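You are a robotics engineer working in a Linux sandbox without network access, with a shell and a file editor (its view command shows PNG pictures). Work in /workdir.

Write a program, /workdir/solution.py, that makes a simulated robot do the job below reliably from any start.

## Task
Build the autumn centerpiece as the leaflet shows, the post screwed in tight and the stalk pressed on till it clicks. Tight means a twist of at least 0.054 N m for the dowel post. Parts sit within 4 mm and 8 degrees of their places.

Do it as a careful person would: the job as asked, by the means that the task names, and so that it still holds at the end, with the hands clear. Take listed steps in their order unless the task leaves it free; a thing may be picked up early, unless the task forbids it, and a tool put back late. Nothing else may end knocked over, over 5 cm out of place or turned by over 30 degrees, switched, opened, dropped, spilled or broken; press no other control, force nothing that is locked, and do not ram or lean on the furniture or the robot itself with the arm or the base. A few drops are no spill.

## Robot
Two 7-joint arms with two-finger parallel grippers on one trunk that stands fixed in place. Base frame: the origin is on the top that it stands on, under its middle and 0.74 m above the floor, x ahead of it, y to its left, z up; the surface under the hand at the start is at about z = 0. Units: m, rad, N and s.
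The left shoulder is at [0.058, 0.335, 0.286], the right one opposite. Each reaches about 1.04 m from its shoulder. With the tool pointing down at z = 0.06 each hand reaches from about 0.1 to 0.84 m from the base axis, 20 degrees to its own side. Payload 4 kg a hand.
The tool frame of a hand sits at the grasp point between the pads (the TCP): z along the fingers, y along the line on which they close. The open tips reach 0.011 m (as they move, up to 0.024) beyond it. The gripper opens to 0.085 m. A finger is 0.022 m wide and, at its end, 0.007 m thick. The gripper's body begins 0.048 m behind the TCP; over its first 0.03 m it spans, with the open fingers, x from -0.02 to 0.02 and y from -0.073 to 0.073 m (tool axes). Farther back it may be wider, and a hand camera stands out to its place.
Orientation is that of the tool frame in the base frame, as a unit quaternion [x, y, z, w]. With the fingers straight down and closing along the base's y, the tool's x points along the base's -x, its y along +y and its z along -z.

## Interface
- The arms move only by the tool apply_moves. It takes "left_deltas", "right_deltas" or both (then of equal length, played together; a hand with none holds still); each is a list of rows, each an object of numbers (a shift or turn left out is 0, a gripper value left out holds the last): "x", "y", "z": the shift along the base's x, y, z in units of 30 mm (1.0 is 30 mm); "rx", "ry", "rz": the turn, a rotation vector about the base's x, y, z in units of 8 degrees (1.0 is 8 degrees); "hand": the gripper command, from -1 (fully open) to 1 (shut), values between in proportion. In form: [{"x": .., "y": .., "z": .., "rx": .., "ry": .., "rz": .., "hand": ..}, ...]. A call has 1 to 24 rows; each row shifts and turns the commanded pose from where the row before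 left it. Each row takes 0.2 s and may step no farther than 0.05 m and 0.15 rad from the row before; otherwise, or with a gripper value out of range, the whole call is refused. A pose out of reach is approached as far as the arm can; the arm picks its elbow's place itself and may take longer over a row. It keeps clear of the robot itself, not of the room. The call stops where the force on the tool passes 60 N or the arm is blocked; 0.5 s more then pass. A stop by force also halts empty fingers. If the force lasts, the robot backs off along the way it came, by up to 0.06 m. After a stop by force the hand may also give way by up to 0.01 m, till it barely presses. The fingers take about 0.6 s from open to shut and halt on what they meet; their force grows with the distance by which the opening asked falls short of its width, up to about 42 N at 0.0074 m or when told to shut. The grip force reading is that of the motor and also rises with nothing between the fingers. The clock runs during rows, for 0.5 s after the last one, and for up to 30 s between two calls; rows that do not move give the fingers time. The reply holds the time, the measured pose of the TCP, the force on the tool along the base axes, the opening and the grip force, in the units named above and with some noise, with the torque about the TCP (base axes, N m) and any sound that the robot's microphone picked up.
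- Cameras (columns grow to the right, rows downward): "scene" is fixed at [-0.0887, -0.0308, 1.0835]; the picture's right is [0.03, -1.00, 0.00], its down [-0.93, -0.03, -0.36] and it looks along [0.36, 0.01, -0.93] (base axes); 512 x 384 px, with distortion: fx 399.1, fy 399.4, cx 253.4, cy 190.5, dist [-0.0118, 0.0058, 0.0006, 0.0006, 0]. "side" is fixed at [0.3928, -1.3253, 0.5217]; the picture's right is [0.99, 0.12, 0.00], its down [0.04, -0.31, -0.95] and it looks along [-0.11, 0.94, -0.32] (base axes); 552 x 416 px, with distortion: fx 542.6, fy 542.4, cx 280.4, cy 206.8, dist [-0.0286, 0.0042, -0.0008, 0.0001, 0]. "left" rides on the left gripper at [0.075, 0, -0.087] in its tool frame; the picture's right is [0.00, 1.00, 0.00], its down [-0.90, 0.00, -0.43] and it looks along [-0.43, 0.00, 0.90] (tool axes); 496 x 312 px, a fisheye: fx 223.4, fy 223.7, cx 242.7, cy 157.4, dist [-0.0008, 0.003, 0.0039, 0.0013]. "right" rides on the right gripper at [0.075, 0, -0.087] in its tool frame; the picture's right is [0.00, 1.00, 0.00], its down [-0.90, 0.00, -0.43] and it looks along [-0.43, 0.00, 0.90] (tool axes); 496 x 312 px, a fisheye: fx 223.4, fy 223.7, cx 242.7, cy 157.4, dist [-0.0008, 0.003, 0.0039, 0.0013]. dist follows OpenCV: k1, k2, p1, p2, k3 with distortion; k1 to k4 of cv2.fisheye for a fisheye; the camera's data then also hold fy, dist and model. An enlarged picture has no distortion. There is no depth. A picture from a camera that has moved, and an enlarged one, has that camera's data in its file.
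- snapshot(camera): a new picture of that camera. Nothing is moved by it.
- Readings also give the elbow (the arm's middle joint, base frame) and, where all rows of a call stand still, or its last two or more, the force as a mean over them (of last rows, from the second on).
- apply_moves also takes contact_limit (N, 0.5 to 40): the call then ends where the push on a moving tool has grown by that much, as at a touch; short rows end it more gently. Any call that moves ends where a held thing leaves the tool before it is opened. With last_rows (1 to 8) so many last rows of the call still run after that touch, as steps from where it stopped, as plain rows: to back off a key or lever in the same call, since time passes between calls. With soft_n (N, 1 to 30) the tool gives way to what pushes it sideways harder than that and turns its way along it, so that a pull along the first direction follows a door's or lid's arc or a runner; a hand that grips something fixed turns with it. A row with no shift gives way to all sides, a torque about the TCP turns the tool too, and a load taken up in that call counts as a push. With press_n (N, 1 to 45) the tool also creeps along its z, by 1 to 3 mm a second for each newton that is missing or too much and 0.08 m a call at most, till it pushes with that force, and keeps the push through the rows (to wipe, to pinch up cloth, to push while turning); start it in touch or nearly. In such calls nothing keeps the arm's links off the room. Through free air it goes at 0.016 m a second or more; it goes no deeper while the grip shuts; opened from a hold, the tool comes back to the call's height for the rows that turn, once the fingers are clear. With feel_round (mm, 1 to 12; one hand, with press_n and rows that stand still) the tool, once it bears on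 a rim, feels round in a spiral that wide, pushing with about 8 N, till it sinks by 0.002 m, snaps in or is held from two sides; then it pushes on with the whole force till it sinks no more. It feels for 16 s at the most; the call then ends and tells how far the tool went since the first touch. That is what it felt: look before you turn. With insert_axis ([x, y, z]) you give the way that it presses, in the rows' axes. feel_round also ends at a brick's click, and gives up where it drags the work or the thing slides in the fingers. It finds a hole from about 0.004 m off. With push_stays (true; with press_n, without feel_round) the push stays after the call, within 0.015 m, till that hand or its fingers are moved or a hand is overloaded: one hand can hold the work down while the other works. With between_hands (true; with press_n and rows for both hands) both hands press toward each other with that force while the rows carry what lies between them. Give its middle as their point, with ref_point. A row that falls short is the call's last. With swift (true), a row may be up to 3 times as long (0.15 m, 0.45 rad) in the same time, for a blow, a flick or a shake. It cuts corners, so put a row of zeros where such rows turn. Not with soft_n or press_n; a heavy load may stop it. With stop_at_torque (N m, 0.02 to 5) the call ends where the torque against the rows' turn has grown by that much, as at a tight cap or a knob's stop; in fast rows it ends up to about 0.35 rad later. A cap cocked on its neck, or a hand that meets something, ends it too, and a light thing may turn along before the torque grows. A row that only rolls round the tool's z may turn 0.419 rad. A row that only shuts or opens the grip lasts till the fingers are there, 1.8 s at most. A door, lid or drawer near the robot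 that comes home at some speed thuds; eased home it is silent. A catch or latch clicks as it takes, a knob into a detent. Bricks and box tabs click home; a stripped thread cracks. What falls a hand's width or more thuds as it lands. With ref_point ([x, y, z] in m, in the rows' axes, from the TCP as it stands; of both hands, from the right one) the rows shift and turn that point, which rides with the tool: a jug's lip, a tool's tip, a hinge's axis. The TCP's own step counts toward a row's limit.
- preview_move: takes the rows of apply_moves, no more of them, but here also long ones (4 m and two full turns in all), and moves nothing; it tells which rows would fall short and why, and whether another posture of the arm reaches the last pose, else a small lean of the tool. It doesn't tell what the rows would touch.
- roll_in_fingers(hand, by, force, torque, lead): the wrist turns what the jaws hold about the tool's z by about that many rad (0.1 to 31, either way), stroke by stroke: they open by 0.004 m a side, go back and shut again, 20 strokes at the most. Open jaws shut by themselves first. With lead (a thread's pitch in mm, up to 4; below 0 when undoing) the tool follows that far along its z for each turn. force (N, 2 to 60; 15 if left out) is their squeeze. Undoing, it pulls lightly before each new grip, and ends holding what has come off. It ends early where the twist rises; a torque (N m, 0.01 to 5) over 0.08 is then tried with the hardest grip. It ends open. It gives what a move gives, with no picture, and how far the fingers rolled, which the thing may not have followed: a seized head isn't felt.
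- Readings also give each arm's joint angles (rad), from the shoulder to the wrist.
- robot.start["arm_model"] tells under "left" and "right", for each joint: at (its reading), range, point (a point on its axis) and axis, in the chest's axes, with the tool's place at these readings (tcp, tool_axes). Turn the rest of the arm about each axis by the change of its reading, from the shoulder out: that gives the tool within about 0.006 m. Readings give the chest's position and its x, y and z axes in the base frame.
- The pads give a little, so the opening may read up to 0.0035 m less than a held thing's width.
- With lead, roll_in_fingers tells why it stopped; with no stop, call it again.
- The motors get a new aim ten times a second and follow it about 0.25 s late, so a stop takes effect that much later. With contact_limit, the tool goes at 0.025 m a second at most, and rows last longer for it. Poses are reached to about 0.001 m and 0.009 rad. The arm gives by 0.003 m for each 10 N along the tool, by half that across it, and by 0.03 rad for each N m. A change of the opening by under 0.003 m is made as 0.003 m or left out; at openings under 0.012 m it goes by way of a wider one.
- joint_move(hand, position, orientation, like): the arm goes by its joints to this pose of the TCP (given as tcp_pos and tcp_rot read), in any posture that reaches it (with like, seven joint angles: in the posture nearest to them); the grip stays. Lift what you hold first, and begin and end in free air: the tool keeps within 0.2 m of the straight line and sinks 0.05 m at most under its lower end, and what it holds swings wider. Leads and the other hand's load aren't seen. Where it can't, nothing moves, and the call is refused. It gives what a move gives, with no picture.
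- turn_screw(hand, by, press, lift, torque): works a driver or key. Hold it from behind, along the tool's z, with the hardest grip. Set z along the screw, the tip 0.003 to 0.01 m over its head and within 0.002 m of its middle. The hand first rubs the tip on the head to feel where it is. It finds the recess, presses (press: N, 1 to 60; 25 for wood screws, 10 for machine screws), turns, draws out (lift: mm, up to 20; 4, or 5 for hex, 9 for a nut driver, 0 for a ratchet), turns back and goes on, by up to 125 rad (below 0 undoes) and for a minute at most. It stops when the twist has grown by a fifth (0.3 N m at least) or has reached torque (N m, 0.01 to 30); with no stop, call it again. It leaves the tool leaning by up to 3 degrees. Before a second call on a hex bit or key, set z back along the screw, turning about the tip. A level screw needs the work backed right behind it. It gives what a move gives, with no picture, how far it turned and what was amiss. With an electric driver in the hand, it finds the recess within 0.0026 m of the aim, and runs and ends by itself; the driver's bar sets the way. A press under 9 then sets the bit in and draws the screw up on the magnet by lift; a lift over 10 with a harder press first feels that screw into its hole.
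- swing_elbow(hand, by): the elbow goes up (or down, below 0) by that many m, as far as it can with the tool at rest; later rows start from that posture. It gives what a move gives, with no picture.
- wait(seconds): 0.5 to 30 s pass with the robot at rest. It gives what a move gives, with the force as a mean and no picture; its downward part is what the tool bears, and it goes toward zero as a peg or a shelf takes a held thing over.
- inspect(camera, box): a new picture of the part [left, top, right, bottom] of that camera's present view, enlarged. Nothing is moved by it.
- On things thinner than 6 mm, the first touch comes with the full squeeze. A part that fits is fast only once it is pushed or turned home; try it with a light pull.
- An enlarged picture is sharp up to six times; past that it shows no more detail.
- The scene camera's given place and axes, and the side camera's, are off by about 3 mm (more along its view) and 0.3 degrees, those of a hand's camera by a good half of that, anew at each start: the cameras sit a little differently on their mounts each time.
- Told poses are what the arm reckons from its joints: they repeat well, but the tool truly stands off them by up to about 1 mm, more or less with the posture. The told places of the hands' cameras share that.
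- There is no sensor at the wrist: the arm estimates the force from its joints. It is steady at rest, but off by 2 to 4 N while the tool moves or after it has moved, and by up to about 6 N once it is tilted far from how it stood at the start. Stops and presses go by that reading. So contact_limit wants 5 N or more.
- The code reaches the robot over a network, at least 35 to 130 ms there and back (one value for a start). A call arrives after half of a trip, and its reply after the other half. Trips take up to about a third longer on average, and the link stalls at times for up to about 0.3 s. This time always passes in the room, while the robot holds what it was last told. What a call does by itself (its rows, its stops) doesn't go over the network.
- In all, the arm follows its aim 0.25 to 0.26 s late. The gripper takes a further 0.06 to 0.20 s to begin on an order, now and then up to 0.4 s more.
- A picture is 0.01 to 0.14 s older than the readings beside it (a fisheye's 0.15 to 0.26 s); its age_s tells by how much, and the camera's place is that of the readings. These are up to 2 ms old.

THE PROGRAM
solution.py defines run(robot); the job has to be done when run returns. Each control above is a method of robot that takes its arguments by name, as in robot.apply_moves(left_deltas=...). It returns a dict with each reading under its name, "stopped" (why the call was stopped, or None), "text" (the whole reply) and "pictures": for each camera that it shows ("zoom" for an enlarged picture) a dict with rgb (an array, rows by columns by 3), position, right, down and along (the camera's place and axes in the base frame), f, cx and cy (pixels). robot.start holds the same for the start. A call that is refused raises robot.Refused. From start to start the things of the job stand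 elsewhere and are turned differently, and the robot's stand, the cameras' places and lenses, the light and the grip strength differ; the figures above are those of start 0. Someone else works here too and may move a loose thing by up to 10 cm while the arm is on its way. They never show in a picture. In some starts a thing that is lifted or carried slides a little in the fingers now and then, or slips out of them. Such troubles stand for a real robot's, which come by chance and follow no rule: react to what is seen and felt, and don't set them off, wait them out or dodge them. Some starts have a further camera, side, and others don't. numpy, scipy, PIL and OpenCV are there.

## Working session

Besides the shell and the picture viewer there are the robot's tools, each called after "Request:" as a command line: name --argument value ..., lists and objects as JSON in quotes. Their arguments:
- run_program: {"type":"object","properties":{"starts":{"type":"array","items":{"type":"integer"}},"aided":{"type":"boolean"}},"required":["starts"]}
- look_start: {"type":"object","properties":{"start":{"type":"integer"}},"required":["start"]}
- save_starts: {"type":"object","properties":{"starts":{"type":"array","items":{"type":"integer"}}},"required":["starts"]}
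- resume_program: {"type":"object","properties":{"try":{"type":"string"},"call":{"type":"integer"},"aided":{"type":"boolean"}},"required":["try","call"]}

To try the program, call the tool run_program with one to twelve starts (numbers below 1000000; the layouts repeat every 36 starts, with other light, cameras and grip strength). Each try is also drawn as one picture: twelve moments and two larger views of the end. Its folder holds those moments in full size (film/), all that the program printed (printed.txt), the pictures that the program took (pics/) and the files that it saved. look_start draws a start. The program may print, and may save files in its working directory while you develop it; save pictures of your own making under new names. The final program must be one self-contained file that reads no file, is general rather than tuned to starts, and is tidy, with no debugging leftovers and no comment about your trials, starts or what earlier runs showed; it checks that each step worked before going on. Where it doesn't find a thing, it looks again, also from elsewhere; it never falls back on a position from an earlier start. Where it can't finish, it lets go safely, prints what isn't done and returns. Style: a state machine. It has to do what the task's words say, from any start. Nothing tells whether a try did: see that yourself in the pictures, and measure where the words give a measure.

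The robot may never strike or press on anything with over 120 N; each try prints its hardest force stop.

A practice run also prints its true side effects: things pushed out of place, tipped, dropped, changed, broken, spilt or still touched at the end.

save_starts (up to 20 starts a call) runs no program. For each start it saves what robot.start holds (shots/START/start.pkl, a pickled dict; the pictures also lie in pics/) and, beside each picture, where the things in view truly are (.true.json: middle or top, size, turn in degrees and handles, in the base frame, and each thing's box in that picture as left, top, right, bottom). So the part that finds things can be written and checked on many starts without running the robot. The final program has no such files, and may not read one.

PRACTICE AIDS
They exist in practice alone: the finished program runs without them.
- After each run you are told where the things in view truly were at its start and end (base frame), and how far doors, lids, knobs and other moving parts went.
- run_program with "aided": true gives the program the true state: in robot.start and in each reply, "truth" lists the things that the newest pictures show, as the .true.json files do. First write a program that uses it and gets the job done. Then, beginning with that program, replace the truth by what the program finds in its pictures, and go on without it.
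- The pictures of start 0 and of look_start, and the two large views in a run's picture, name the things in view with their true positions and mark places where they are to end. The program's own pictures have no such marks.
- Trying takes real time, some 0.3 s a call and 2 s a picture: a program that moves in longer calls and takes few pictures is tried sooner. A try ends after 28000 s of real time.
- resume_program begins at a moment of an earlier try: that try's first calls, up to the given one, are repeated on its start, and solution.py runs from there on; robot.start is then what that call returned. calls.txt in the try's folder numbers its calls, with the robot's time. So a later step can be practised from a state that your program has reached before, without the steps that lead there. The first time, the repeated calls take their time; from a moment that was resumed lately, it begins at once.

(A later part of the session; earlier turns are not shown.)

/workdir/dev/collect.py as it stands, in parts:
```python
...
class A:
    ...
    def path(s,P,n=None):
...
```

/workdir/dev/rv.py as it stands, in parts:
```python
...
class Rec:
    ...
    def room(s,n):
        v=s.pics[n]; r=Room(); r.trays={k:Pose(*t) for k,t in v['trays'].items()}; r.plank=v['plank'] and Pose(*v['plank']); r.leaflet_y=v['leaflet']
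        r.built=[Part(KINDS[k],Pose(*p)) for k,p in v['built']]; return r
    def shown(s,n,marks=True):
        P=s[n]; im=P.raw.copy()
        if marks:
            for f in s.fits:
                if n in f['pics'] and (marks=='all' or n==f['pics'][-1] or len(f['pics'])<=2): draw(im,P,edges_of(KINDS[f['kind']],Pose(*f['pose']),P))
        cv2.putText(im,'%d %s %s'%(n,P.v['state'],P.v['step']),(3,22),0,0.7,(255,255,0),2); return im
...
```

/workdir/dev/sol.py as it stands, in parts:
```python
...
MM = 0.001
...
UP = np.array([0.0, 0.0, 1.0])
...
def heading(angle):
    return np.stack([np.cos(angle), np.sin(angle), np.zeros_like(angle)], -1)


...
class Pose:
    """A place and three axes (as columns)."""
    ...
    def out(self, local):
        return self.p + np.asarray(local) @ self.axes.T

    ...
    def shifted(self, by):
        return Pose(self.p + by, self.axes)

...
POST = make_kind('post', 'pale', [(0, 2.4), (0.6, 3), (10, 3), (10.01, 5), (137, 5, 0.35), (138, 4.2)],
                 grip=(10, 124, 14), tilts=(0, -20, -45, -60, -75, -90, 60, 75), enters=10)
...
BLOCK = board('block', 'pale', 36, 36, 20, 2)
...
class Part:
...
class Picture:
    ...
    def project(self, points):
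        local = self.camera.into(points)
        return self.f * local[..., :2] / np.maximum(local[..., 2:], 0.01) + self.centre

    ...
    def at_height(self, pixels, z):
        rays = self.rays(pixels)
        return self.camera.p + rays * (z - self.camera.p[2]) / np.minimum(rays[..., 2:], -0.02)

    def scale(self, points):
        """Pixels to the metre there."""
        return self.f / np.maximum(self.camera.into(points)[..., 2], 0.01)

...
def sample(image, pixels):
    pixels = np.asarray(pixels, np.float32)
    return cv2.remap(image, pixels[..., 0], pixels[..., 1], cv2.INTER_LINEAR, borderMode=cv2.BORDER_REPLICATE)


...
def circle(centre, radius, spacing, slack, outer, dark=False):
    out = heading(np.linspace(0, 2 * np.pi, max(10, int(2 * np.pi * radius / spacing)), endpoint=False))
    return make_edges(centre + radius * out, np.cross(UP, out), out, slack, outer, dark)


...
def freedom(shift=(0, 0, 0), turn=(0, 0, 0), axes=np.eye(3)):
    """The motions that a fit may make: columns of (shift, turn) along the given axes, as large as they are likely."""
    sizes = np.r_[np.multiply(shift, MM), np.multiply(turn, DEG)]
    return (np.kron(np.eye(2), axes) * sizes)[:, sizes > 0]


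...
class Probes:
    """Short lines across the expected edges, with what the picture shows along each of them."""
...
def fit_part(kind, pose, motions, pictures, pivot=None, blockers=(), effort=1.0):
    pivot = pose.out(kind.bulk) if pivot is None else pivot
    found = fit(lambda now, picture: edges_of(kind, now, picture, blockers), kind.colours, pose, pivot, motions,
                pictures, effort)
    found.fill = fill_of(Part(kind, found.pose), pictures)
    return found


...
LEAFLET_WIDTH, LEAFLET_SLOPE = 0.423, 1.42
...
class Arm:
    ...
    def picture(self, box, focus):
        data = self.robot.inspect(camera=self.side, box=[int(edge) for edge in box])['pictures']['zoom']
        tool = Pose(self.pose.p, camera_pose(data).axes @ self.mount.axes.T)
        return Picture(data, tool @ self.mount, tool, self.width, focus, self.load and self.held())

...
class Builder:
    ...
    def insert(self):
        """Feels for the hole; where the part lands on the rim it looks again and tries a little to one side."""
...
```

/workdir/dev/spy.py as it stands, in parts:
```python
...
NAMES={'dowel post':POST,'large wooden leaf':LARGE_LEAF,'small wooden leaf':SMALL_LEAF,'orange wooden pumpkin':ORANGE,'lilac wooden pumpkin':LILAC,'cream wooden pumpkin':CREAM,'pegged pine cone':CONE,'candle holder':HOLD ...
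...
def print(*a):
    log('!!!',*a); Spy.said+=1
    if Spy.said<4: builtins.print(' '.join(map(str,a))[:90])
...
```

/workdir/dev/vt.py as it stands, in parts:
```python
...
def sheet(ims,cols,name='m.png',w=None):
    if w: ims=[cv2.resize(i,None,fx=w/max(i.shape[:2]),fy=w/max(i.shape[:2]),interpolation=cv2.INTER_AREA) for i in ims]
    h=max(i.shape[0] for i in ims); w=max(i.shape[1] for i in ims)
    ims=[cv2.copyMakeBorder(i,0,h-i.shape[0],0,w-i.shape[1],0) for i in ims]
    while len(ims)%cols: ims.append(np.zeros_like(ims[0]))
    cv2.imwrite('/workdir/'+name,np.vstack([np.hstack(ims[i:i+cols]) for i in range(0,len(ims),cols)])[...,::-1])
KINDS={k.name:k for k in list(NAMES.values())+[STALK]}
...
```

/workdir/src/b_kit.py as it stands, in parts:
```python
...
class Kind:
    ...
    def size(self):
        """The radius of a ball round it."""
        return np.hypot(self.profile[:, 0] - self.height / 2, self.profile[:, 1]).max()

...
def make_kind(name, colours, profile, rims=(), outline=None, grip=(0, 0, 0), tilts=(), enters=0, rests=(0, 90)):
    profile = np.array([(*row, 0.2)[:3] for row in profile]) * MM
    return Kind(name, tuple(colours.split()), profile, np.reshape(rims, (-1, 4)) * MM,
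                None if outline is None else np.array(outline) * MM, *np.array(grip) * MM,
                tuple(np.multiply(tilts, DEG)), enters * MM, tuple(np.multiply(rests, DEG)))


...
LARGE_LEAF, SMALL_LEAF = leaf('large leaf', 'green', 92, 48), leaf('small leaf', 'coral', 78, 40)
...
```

```bash
cd /workdir && for s in 4 10; do echo "#### $s"; grep -v "survey [^ps]" runs/017_start$s/log.txt | cut -c1-170 | head -32; done
```

```text
#### 4
   59     survey pink dahlia 1.54 err [ 1.2  1.0 -0.5] tilt 4/0
   59     survey small leaf 1.52 err [-0.8  0.3 -4.9] tilt 1/0
   59     survey post 1.27 err [ 0.3  0.1 -0.6] tilt 1/0
   59     survey stalk 0.85 at [680.4 268.5   9.9] tilt 85
   59     missing []
   59 == post at post #29 real 136
   66     locate post pics [16, 17] 1.01+0.78 err [-0.2 -0.1 -0.8] tilt 0/0
   66     plan left  tilt 0 cost 0.0+0.0 open 26 drop 0 #38
   74     FAILED post pics [19] 0.37+0.34 err [-0.1  0.1 -0.9] tilt 0/0
   74 !!! grasp: the post has moved
   74    recover #40
   77 == post at post #42 real 161
   80     locate post pics [20, 21] 0.73+0.50 err [-0.4  0.3 -1.3] tilt 0/0
   80     plan left  tilt -0 cost 0.0+0.0 open 26 drop 0 #50
   86     FAILED post pics [23] 0.38+0.30 err [-0.1  0.6 -1.4] tilt 0/0
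   86 !!! grasp: the post has moved
   86    recover #52
   89 == post at post #54 real 183
   92     locate post pics [24, 25] 0.73+0.50 err [-0.3  0.3 -1.5] tilt 1/0
   92     plan left  tilt -0 cost 0.0+0.0 open 26 drop 0 #62
   98     FAILED post pics [27] 0.38+0.32 err [-0.1  0.5 -1.6] tilt 1/0
   98 !!! grasp: the post has moved
   98    recover #64
  101 == post at post #66 real 201
  105     FAILED post pics [30] 0.28+0.68 err [-70.7   6.3  -0.9] tilt 1/0
  105 !!! locate: the post is not where it was
  105    recover #72
  112 == post at post #74 real 216
  112    search #74
  119 == post at post #83 real 228
  125     FAILED post pics [36] 0.04+0.72 err [-45.3 -77.4   0.1] tilt 2/0
  125 !!! locate: the post is not where it was
#### 10
   56     survey small leaf 1.66 err [ 0.1 -1.7 -4.3] tilt 1/0
   56     survey pink dahlia 1.47 err [ 0.7 -0.5  0.3] tilt 1/0
   56     survey post 1.38 err [-0.5  0.3 -0.0] tilt 0/0
   56     survey stalk 1.19 at [ 340.0 -399.0   23.6] tilt 1
   56     missing []
   56 == post at post #26 real 123
   62     locate post pics [14, 15] 0.96+0.91 err [ 0.8  0.5 -0.8] tilt 0/0
   62     plan left  tilt -0 cost 0.0+0.0 open 26 drop 0 #35
   71     FAILED post pics [17] 0.40+0.23 err [ 0.9  0.6 -0.9] tilt 0/0
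   71 !!! grasp: the post has moved
   71    recover #38
   74 == post at post #40 real 148
   78     FAILED post pics [20] 0.58+0.86 err [10.2  3.0 -1.1] tilt 2/0
   78 !!! locate: the post is not where it was
   78    recover #46
   84 == post at post #48 real 165
   84    search #48
  110 == post at post #69 real 204
  115     FAILED post pics [30] 0.22+0.82 err [-15.2 -70.1 -68.0] tilt 92/0
  115 !!! locate: the post is not where it was
  115    recover #75
  121 == post at post #77 real 219
  121    search #77
  137 == post at post #92 real 241
  142     FAILED stalk pics [38] 0.34+0.09 at [352.1 200.2  29.6] tilt 81
  142 !!! locate: the post is not where it was
  142    recover #98
  149 == post at post #100 real 257
  149    search #100
  175 == post at post #121 real 293
  180     FAILED post pics [48] -0.00+0.87 err [-140.2  -30.0   -0.2] tilt 0/0
  180 !!! locate: the post is not where it was
```

```bash
cd /workdir && cat > /tmp/a.py <<'EOF'
import sys; sys.path.insert(0,'/workdir/dev')
from rv import *
R=Rec('017_start7'); Q=Rec('017_start3')
sheet([R.shown(n) for n in (74,77,78,79,81,82,83)]+[Q.shown(77),Q.shown(79)],3,w=480)
EOF
python3 /tmp/a.py; ls runs/017_start7/film | tail -4
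```

```text
08_416s.png
09_488s.png
10_604s.png
11_678s.png
```

View /workdir/m.png

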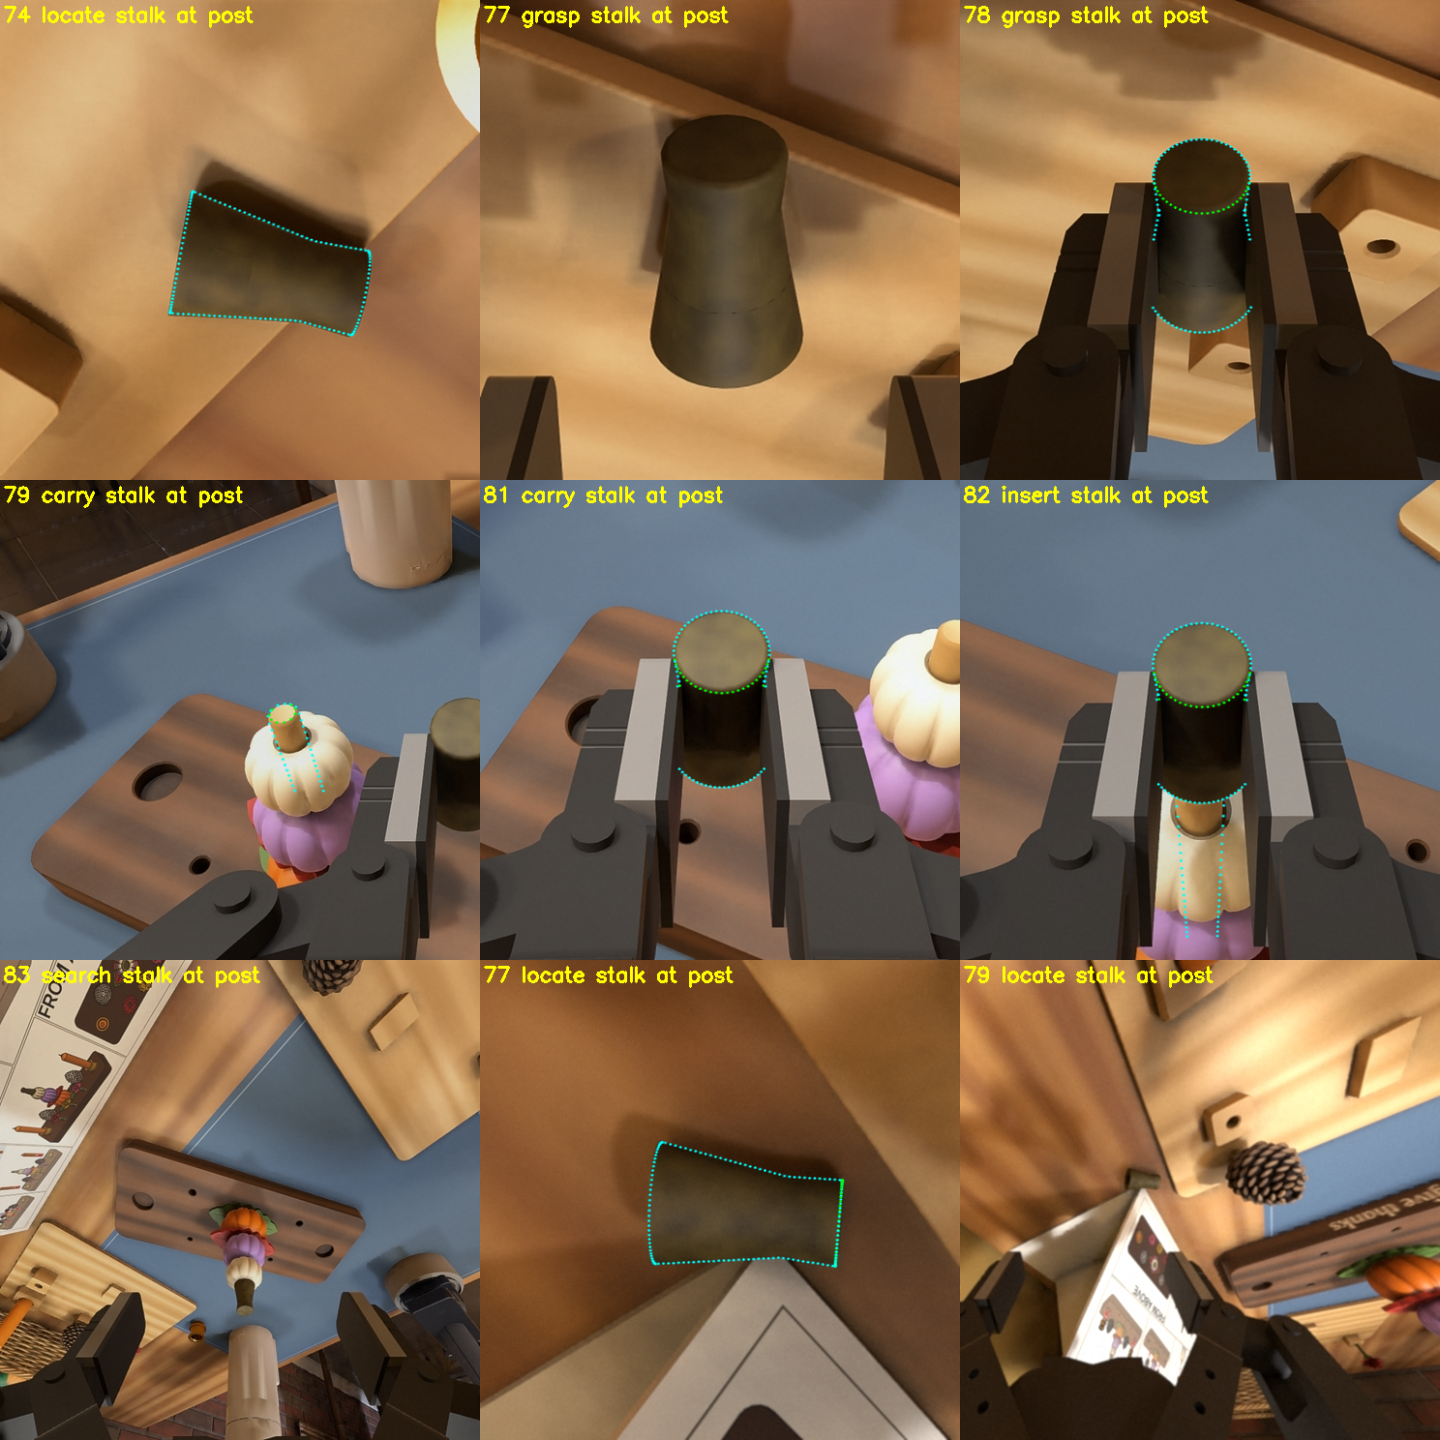

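```bash
cd /workdir && cat > /tmp/a.py <<'EOF'
import sys; sys.path.insert(0,'/workdir/dev')
from rv import *
import sol
cases=[]
for r in ('016_start3','017_start3','017_start4','017_start7','017_start10'):
    R=Rec(r); f0=[f for f in R.fits if f['tag']=='locate'][0]; pose=Pose(*f0['pose'])
    for n,v in R.pics.items():
        if v['step'].startswith('post') and v['state'] in('locate','grasp') and not v['load'] and np.linalg.norm(v['focus'][:2]-pose.p[:2])<0.005 and R[n].scale(pose.p)>1300:
            cases.append((r,n,R[n],pose))
print(len(cases))
init=sol.Probes.__init__
def variant(mode):
    def f(s,picture,edges,colours,pivot,motions,doubt):
        init(s,picture,edges,colours,pivot,motions,doubt)
        if s.count==0 or mode=='old': return
        w=(edges.outer|edges.dark)[:,None]; s.edge/=np.where(w,0.75+0.25*s.contrast,1)
        pixels=picture.project(edges.points)
        if mode=='none': s.contrast=0*s.contrast
        if mode=='pos': s.contrast=np.maximum(s.contrast,0); s.edge*=np.where(w,0.75+0.25*s.contrast,1)
        if mode=='pos1': s.contrast=np.maximum(s.contrast,0)
        if mode=='sens':
            s.contrast=0*s.contrast; s.edge=np.sqrt(s.edge*np.minimum(1,s.edge+0.1))
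    sol.Probes.__init__=f
rng=np.random.default_rng(1)
for mode in ('old','none','pos','pos1'):
    variant(mode); T=[];F=[]
    for r,n,P,pose in cases:
        T.append(fit_part(POST,pose,freedom((3,3,0.7)),[P],blockers=[Part(BLOCK,pose)]).support)
        for k in range(2):
            q=pose.shifted(heading(np.array(rng.uniform(0,6.3)))*rng.uniform(0.02,0.04)); F.append(fit_part(POST,q,freedom((3,3,0.7)),[P],blockers=[Part(BLOCK,q)]).support)
    print(mode,np.sort(T),np.percentile(F,[50,90,100]))
sheet([c[2].raw for c in cases if c[0] in('017_start4','017_start10')][:12],6,w=260)
EOF
python3 /tmp/a.py
```

```text
28
old [0.38 0.42 0.42 0.45 0.46 0.46 0.46 0.46 0.46 0.48 0.49 0.52 0.53 0.54 0.6  0.63 0.65 0.66 0.67 0.68 0.68 0.69 0.69 0.71 0.71 0.75 0.75 0.83] [0.2  0.39 0.66]
none [0.62 0.63 0.65 0.65 0.65 0.66 0.66 0.66 0.66 0.66 0.67 0.67 0.69 0.7  0.7  0.72 0.72 0.72 0.74 0.74 0.74 0.75 0.75 0.75 0.76 0.77 0.77 0.77] [0.26 0.42 0.55]
pos [0.53 0.58 0.58 0.58 0.59 0.61 0.62 0.63 0.64 0.64 0.65 0.65 0.67 0.68 0.68 0.69 0.69 0.69 0.7  0.7  0.71 0.72 0.72 0.75 0.75 0.75 0.78 0.84] [0.26 0.45 0.5 ]
pos1 [0.63 0.66 0.68 0.68 0.68 0.72 0.72 0.74 0.75 0.75 0.77 0.77 0.77 0.77 0.77 0.78 0.78 0.8  0.8  0.8  0.8  0.8  0.81 0.82 0.84 0.84 0.87 0.92] [0.32 0.54 0.7 ]
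```

View /workdir/m.png

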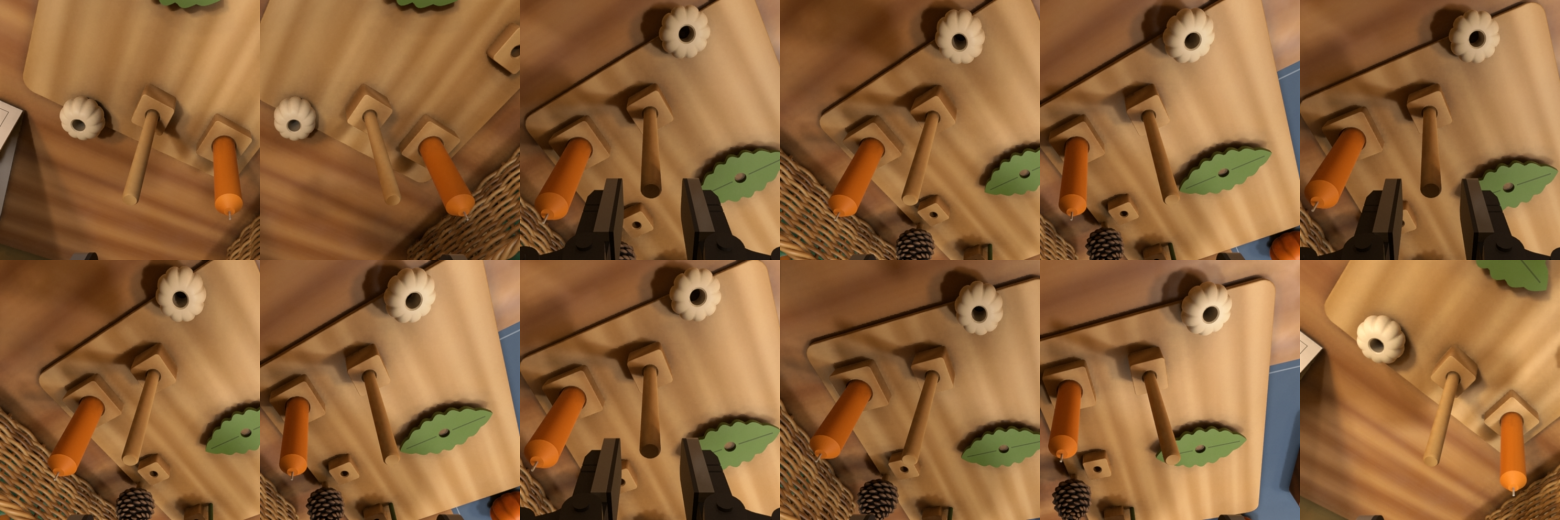

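```bash
cd /workdir && cat > /tmp/a.py <<'EOF'
import sys; sys.path.insert(0,'/workdir/dev')
from rv import *
ims=[]
for r in ('017_start3','017_start7'):
    R=Rec(r)
    for f in R.fits:
        if 'leaf' in f['kind'] and f['tag'] in('locate','check'):
            k=KINDS[f['kind']]; P=R[f['pics'][-1]]; pose=Pose(*f['pose'])
            t=[t for t in P.v['truth'] if NAMES.get(t['name']) is k][0]
            if f['tag']=='check':
                zt=0.031 if k is LARGE_LEAF else 0.078
                pose=Pose(P.at_height(P.project(pose.out([0,0,0.005])),zt+0.005)-0.005*UP,pose.axes)
                xs,ys=np.meshgrid(np.arange(-50,50,0.125),np.arange(-28,28,0.125))
                im=sample(P.raw,P.project(pose.out(np.dstack([xs,ys,5+0*xs])*MM)))
                for u in k.outline: cv2.circle(im,tuple(np.round((u*1000+[50,28])*8).astype(int)),2,(0,255,255),-1)
                ims.append(im)
sheet(ims,2)
EOF
python3 /tmp/a.py
```

```text
(no output)
```

View /workdir/m.png

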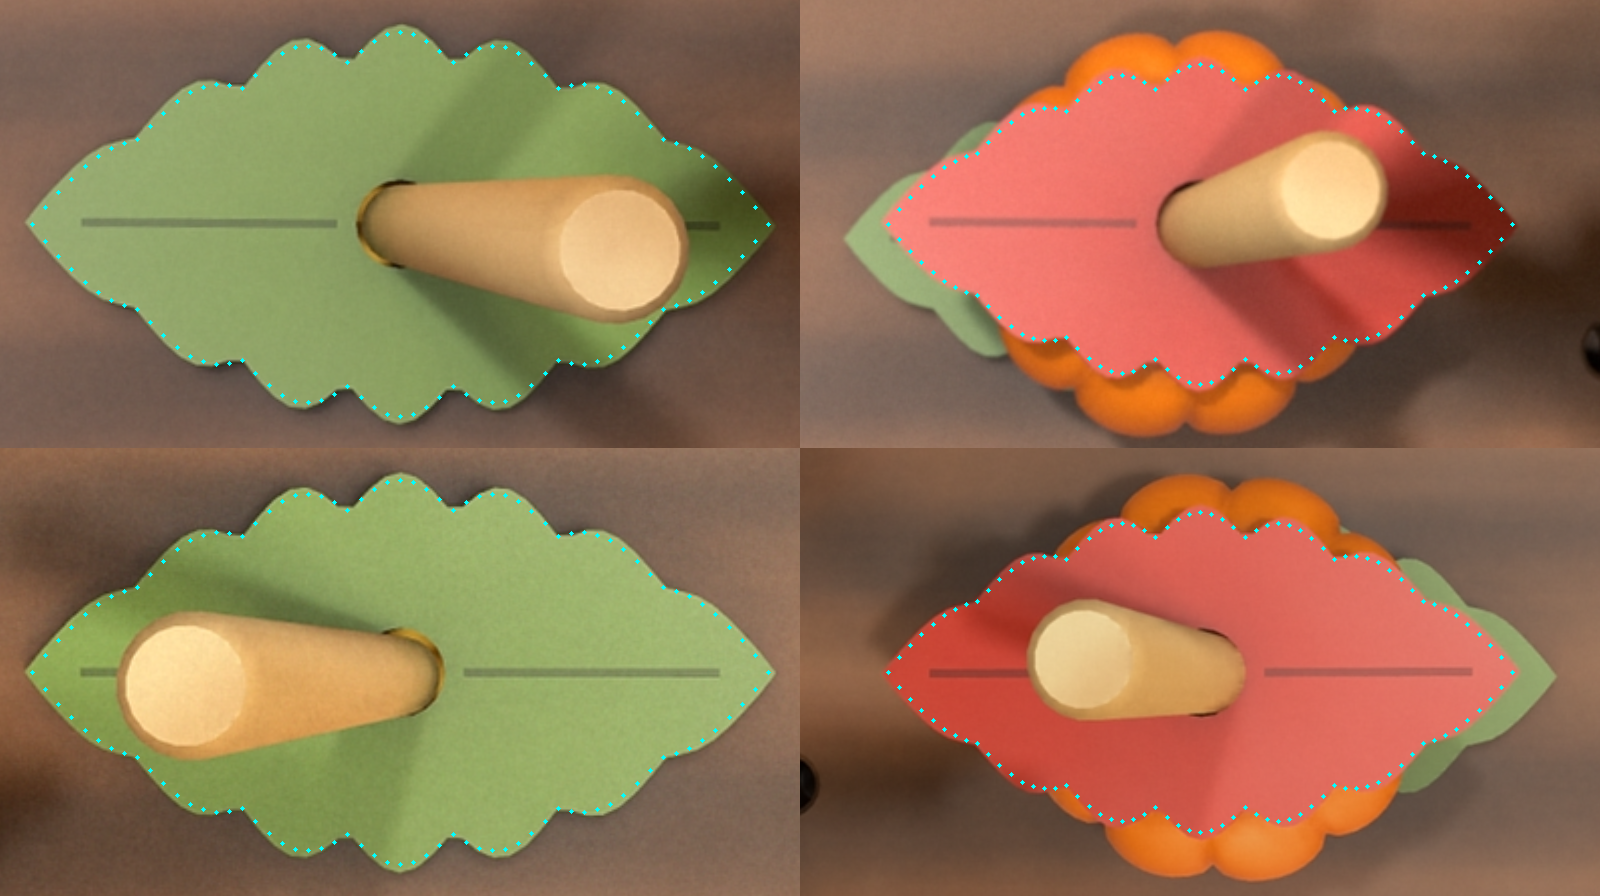

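```bash
cd /workdir && cat > /tmp/a.py <<'EOF'
import sys; sys.path.insert(0,'/workdir/dev')
from rv import *
Q=Rec('017_start3'); room=Q.room(77)
P=Q[77]; print(P.size, room.leaflet_x, room.leaflet_y-LEAFLET_WIDTH/2)
for z in (0,0.005,0.01): print(P.at_height(np.array([(765-480),(1262-960)])*P.size[0]/480,z))
def lf(name,colour,length,width,dl,dw,notch,pw):
    share = np.linspace(0, 1, 57)[:-1]
    edge = np.c_[(length+dl) * (0.5 - share),(width+dw) / 2 * np.sin(np.pi * share) ** pw * (1-notch + notch * abs(np.sin(7 * np.pi * share)))]
    return make_kind(name, colour, [(0, length / 2), (5, length / 2)], [(0, 0, 0, 5.35), (0, 0, 5, 5.35)],np.vstack([edge, -edge]), (width, 2.5, 4), (-24, -22, 34, 38, 44), rests=(0,))
C=[]
for r in ('017_start3','017_start7'):
    R=Rec(r)
    for f in R.fits:
        if 'leaf' in f['kind'] and f['tag'] in('locate','check'): C.append((R,f))
for prm in ((0,0,0.14,0.8),(1.6,1.6,0.14,0.8),(1.6,1.6,0.155,0.78),(1.4,1.4,0.14,0.77),(1.6,1.7,0.15,0.8)):
    out=[];S=[]
    for R,f in C:
        k=KINDS[f['kind']]; K=lf(k.name,k.colours[0],*((92,48) if k is LARGE_LEAF else (78,40)),*prm); Ps=[R[n] for n in f['pics']]
        g=fit_part(K,Pose(*f['pose']),freedom((1,1,3),(0,0,1)),Ps,blockers=[p for p in R.room(f['pics'][-1]).built if p.kind is POST])
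        zt={('check',True):31,('check',False):78}.get((f['tag'],k is LARGE_LEAF),18)
        out.append(g.pose.p[2]*1000-zt); S.append(g.support)
    print(prm,np.array(out),np.mean(S))
EOF
python3 /tmp/a.py
```

```text
[496 496] 0.5180235780939124 -0.30749999999999944
[ 0.52 -0.3   0.  ]
[ 0.52 -0.3   0.01]
[ 0.52 -0.3   0.01]
(0, 0, 0.14, 0.8) [-0.59  5.45 -0.49  5.05  0.22  5.91 -0.43  5.03] 1.1732657099550348
(1.6, 1.6, 0.14, 0.8) [-1.06  1.07 -1.03  0.01 -0.37  1.62 -1.21  0.86] 1.2161204218875468
(1.6, 1.6, 0.155, 0.78) [-1.09  0.59 -1.06  0.12 -0.41  0.9  -1.26  0.27] 1.2437664560928678
(1.4, 1.4, 0.14, 0.77) [-1.06  0.8  -1.11 -0.08 -0.42  1.17 -1.25  0.49] 1.2043753407317281
(1.6, 1.7, 0.15, 0.8) [-1.05  1.23 -1.02  0.74 -0.33  1.62 -1.2   0.83] 1.2436802777873583
```

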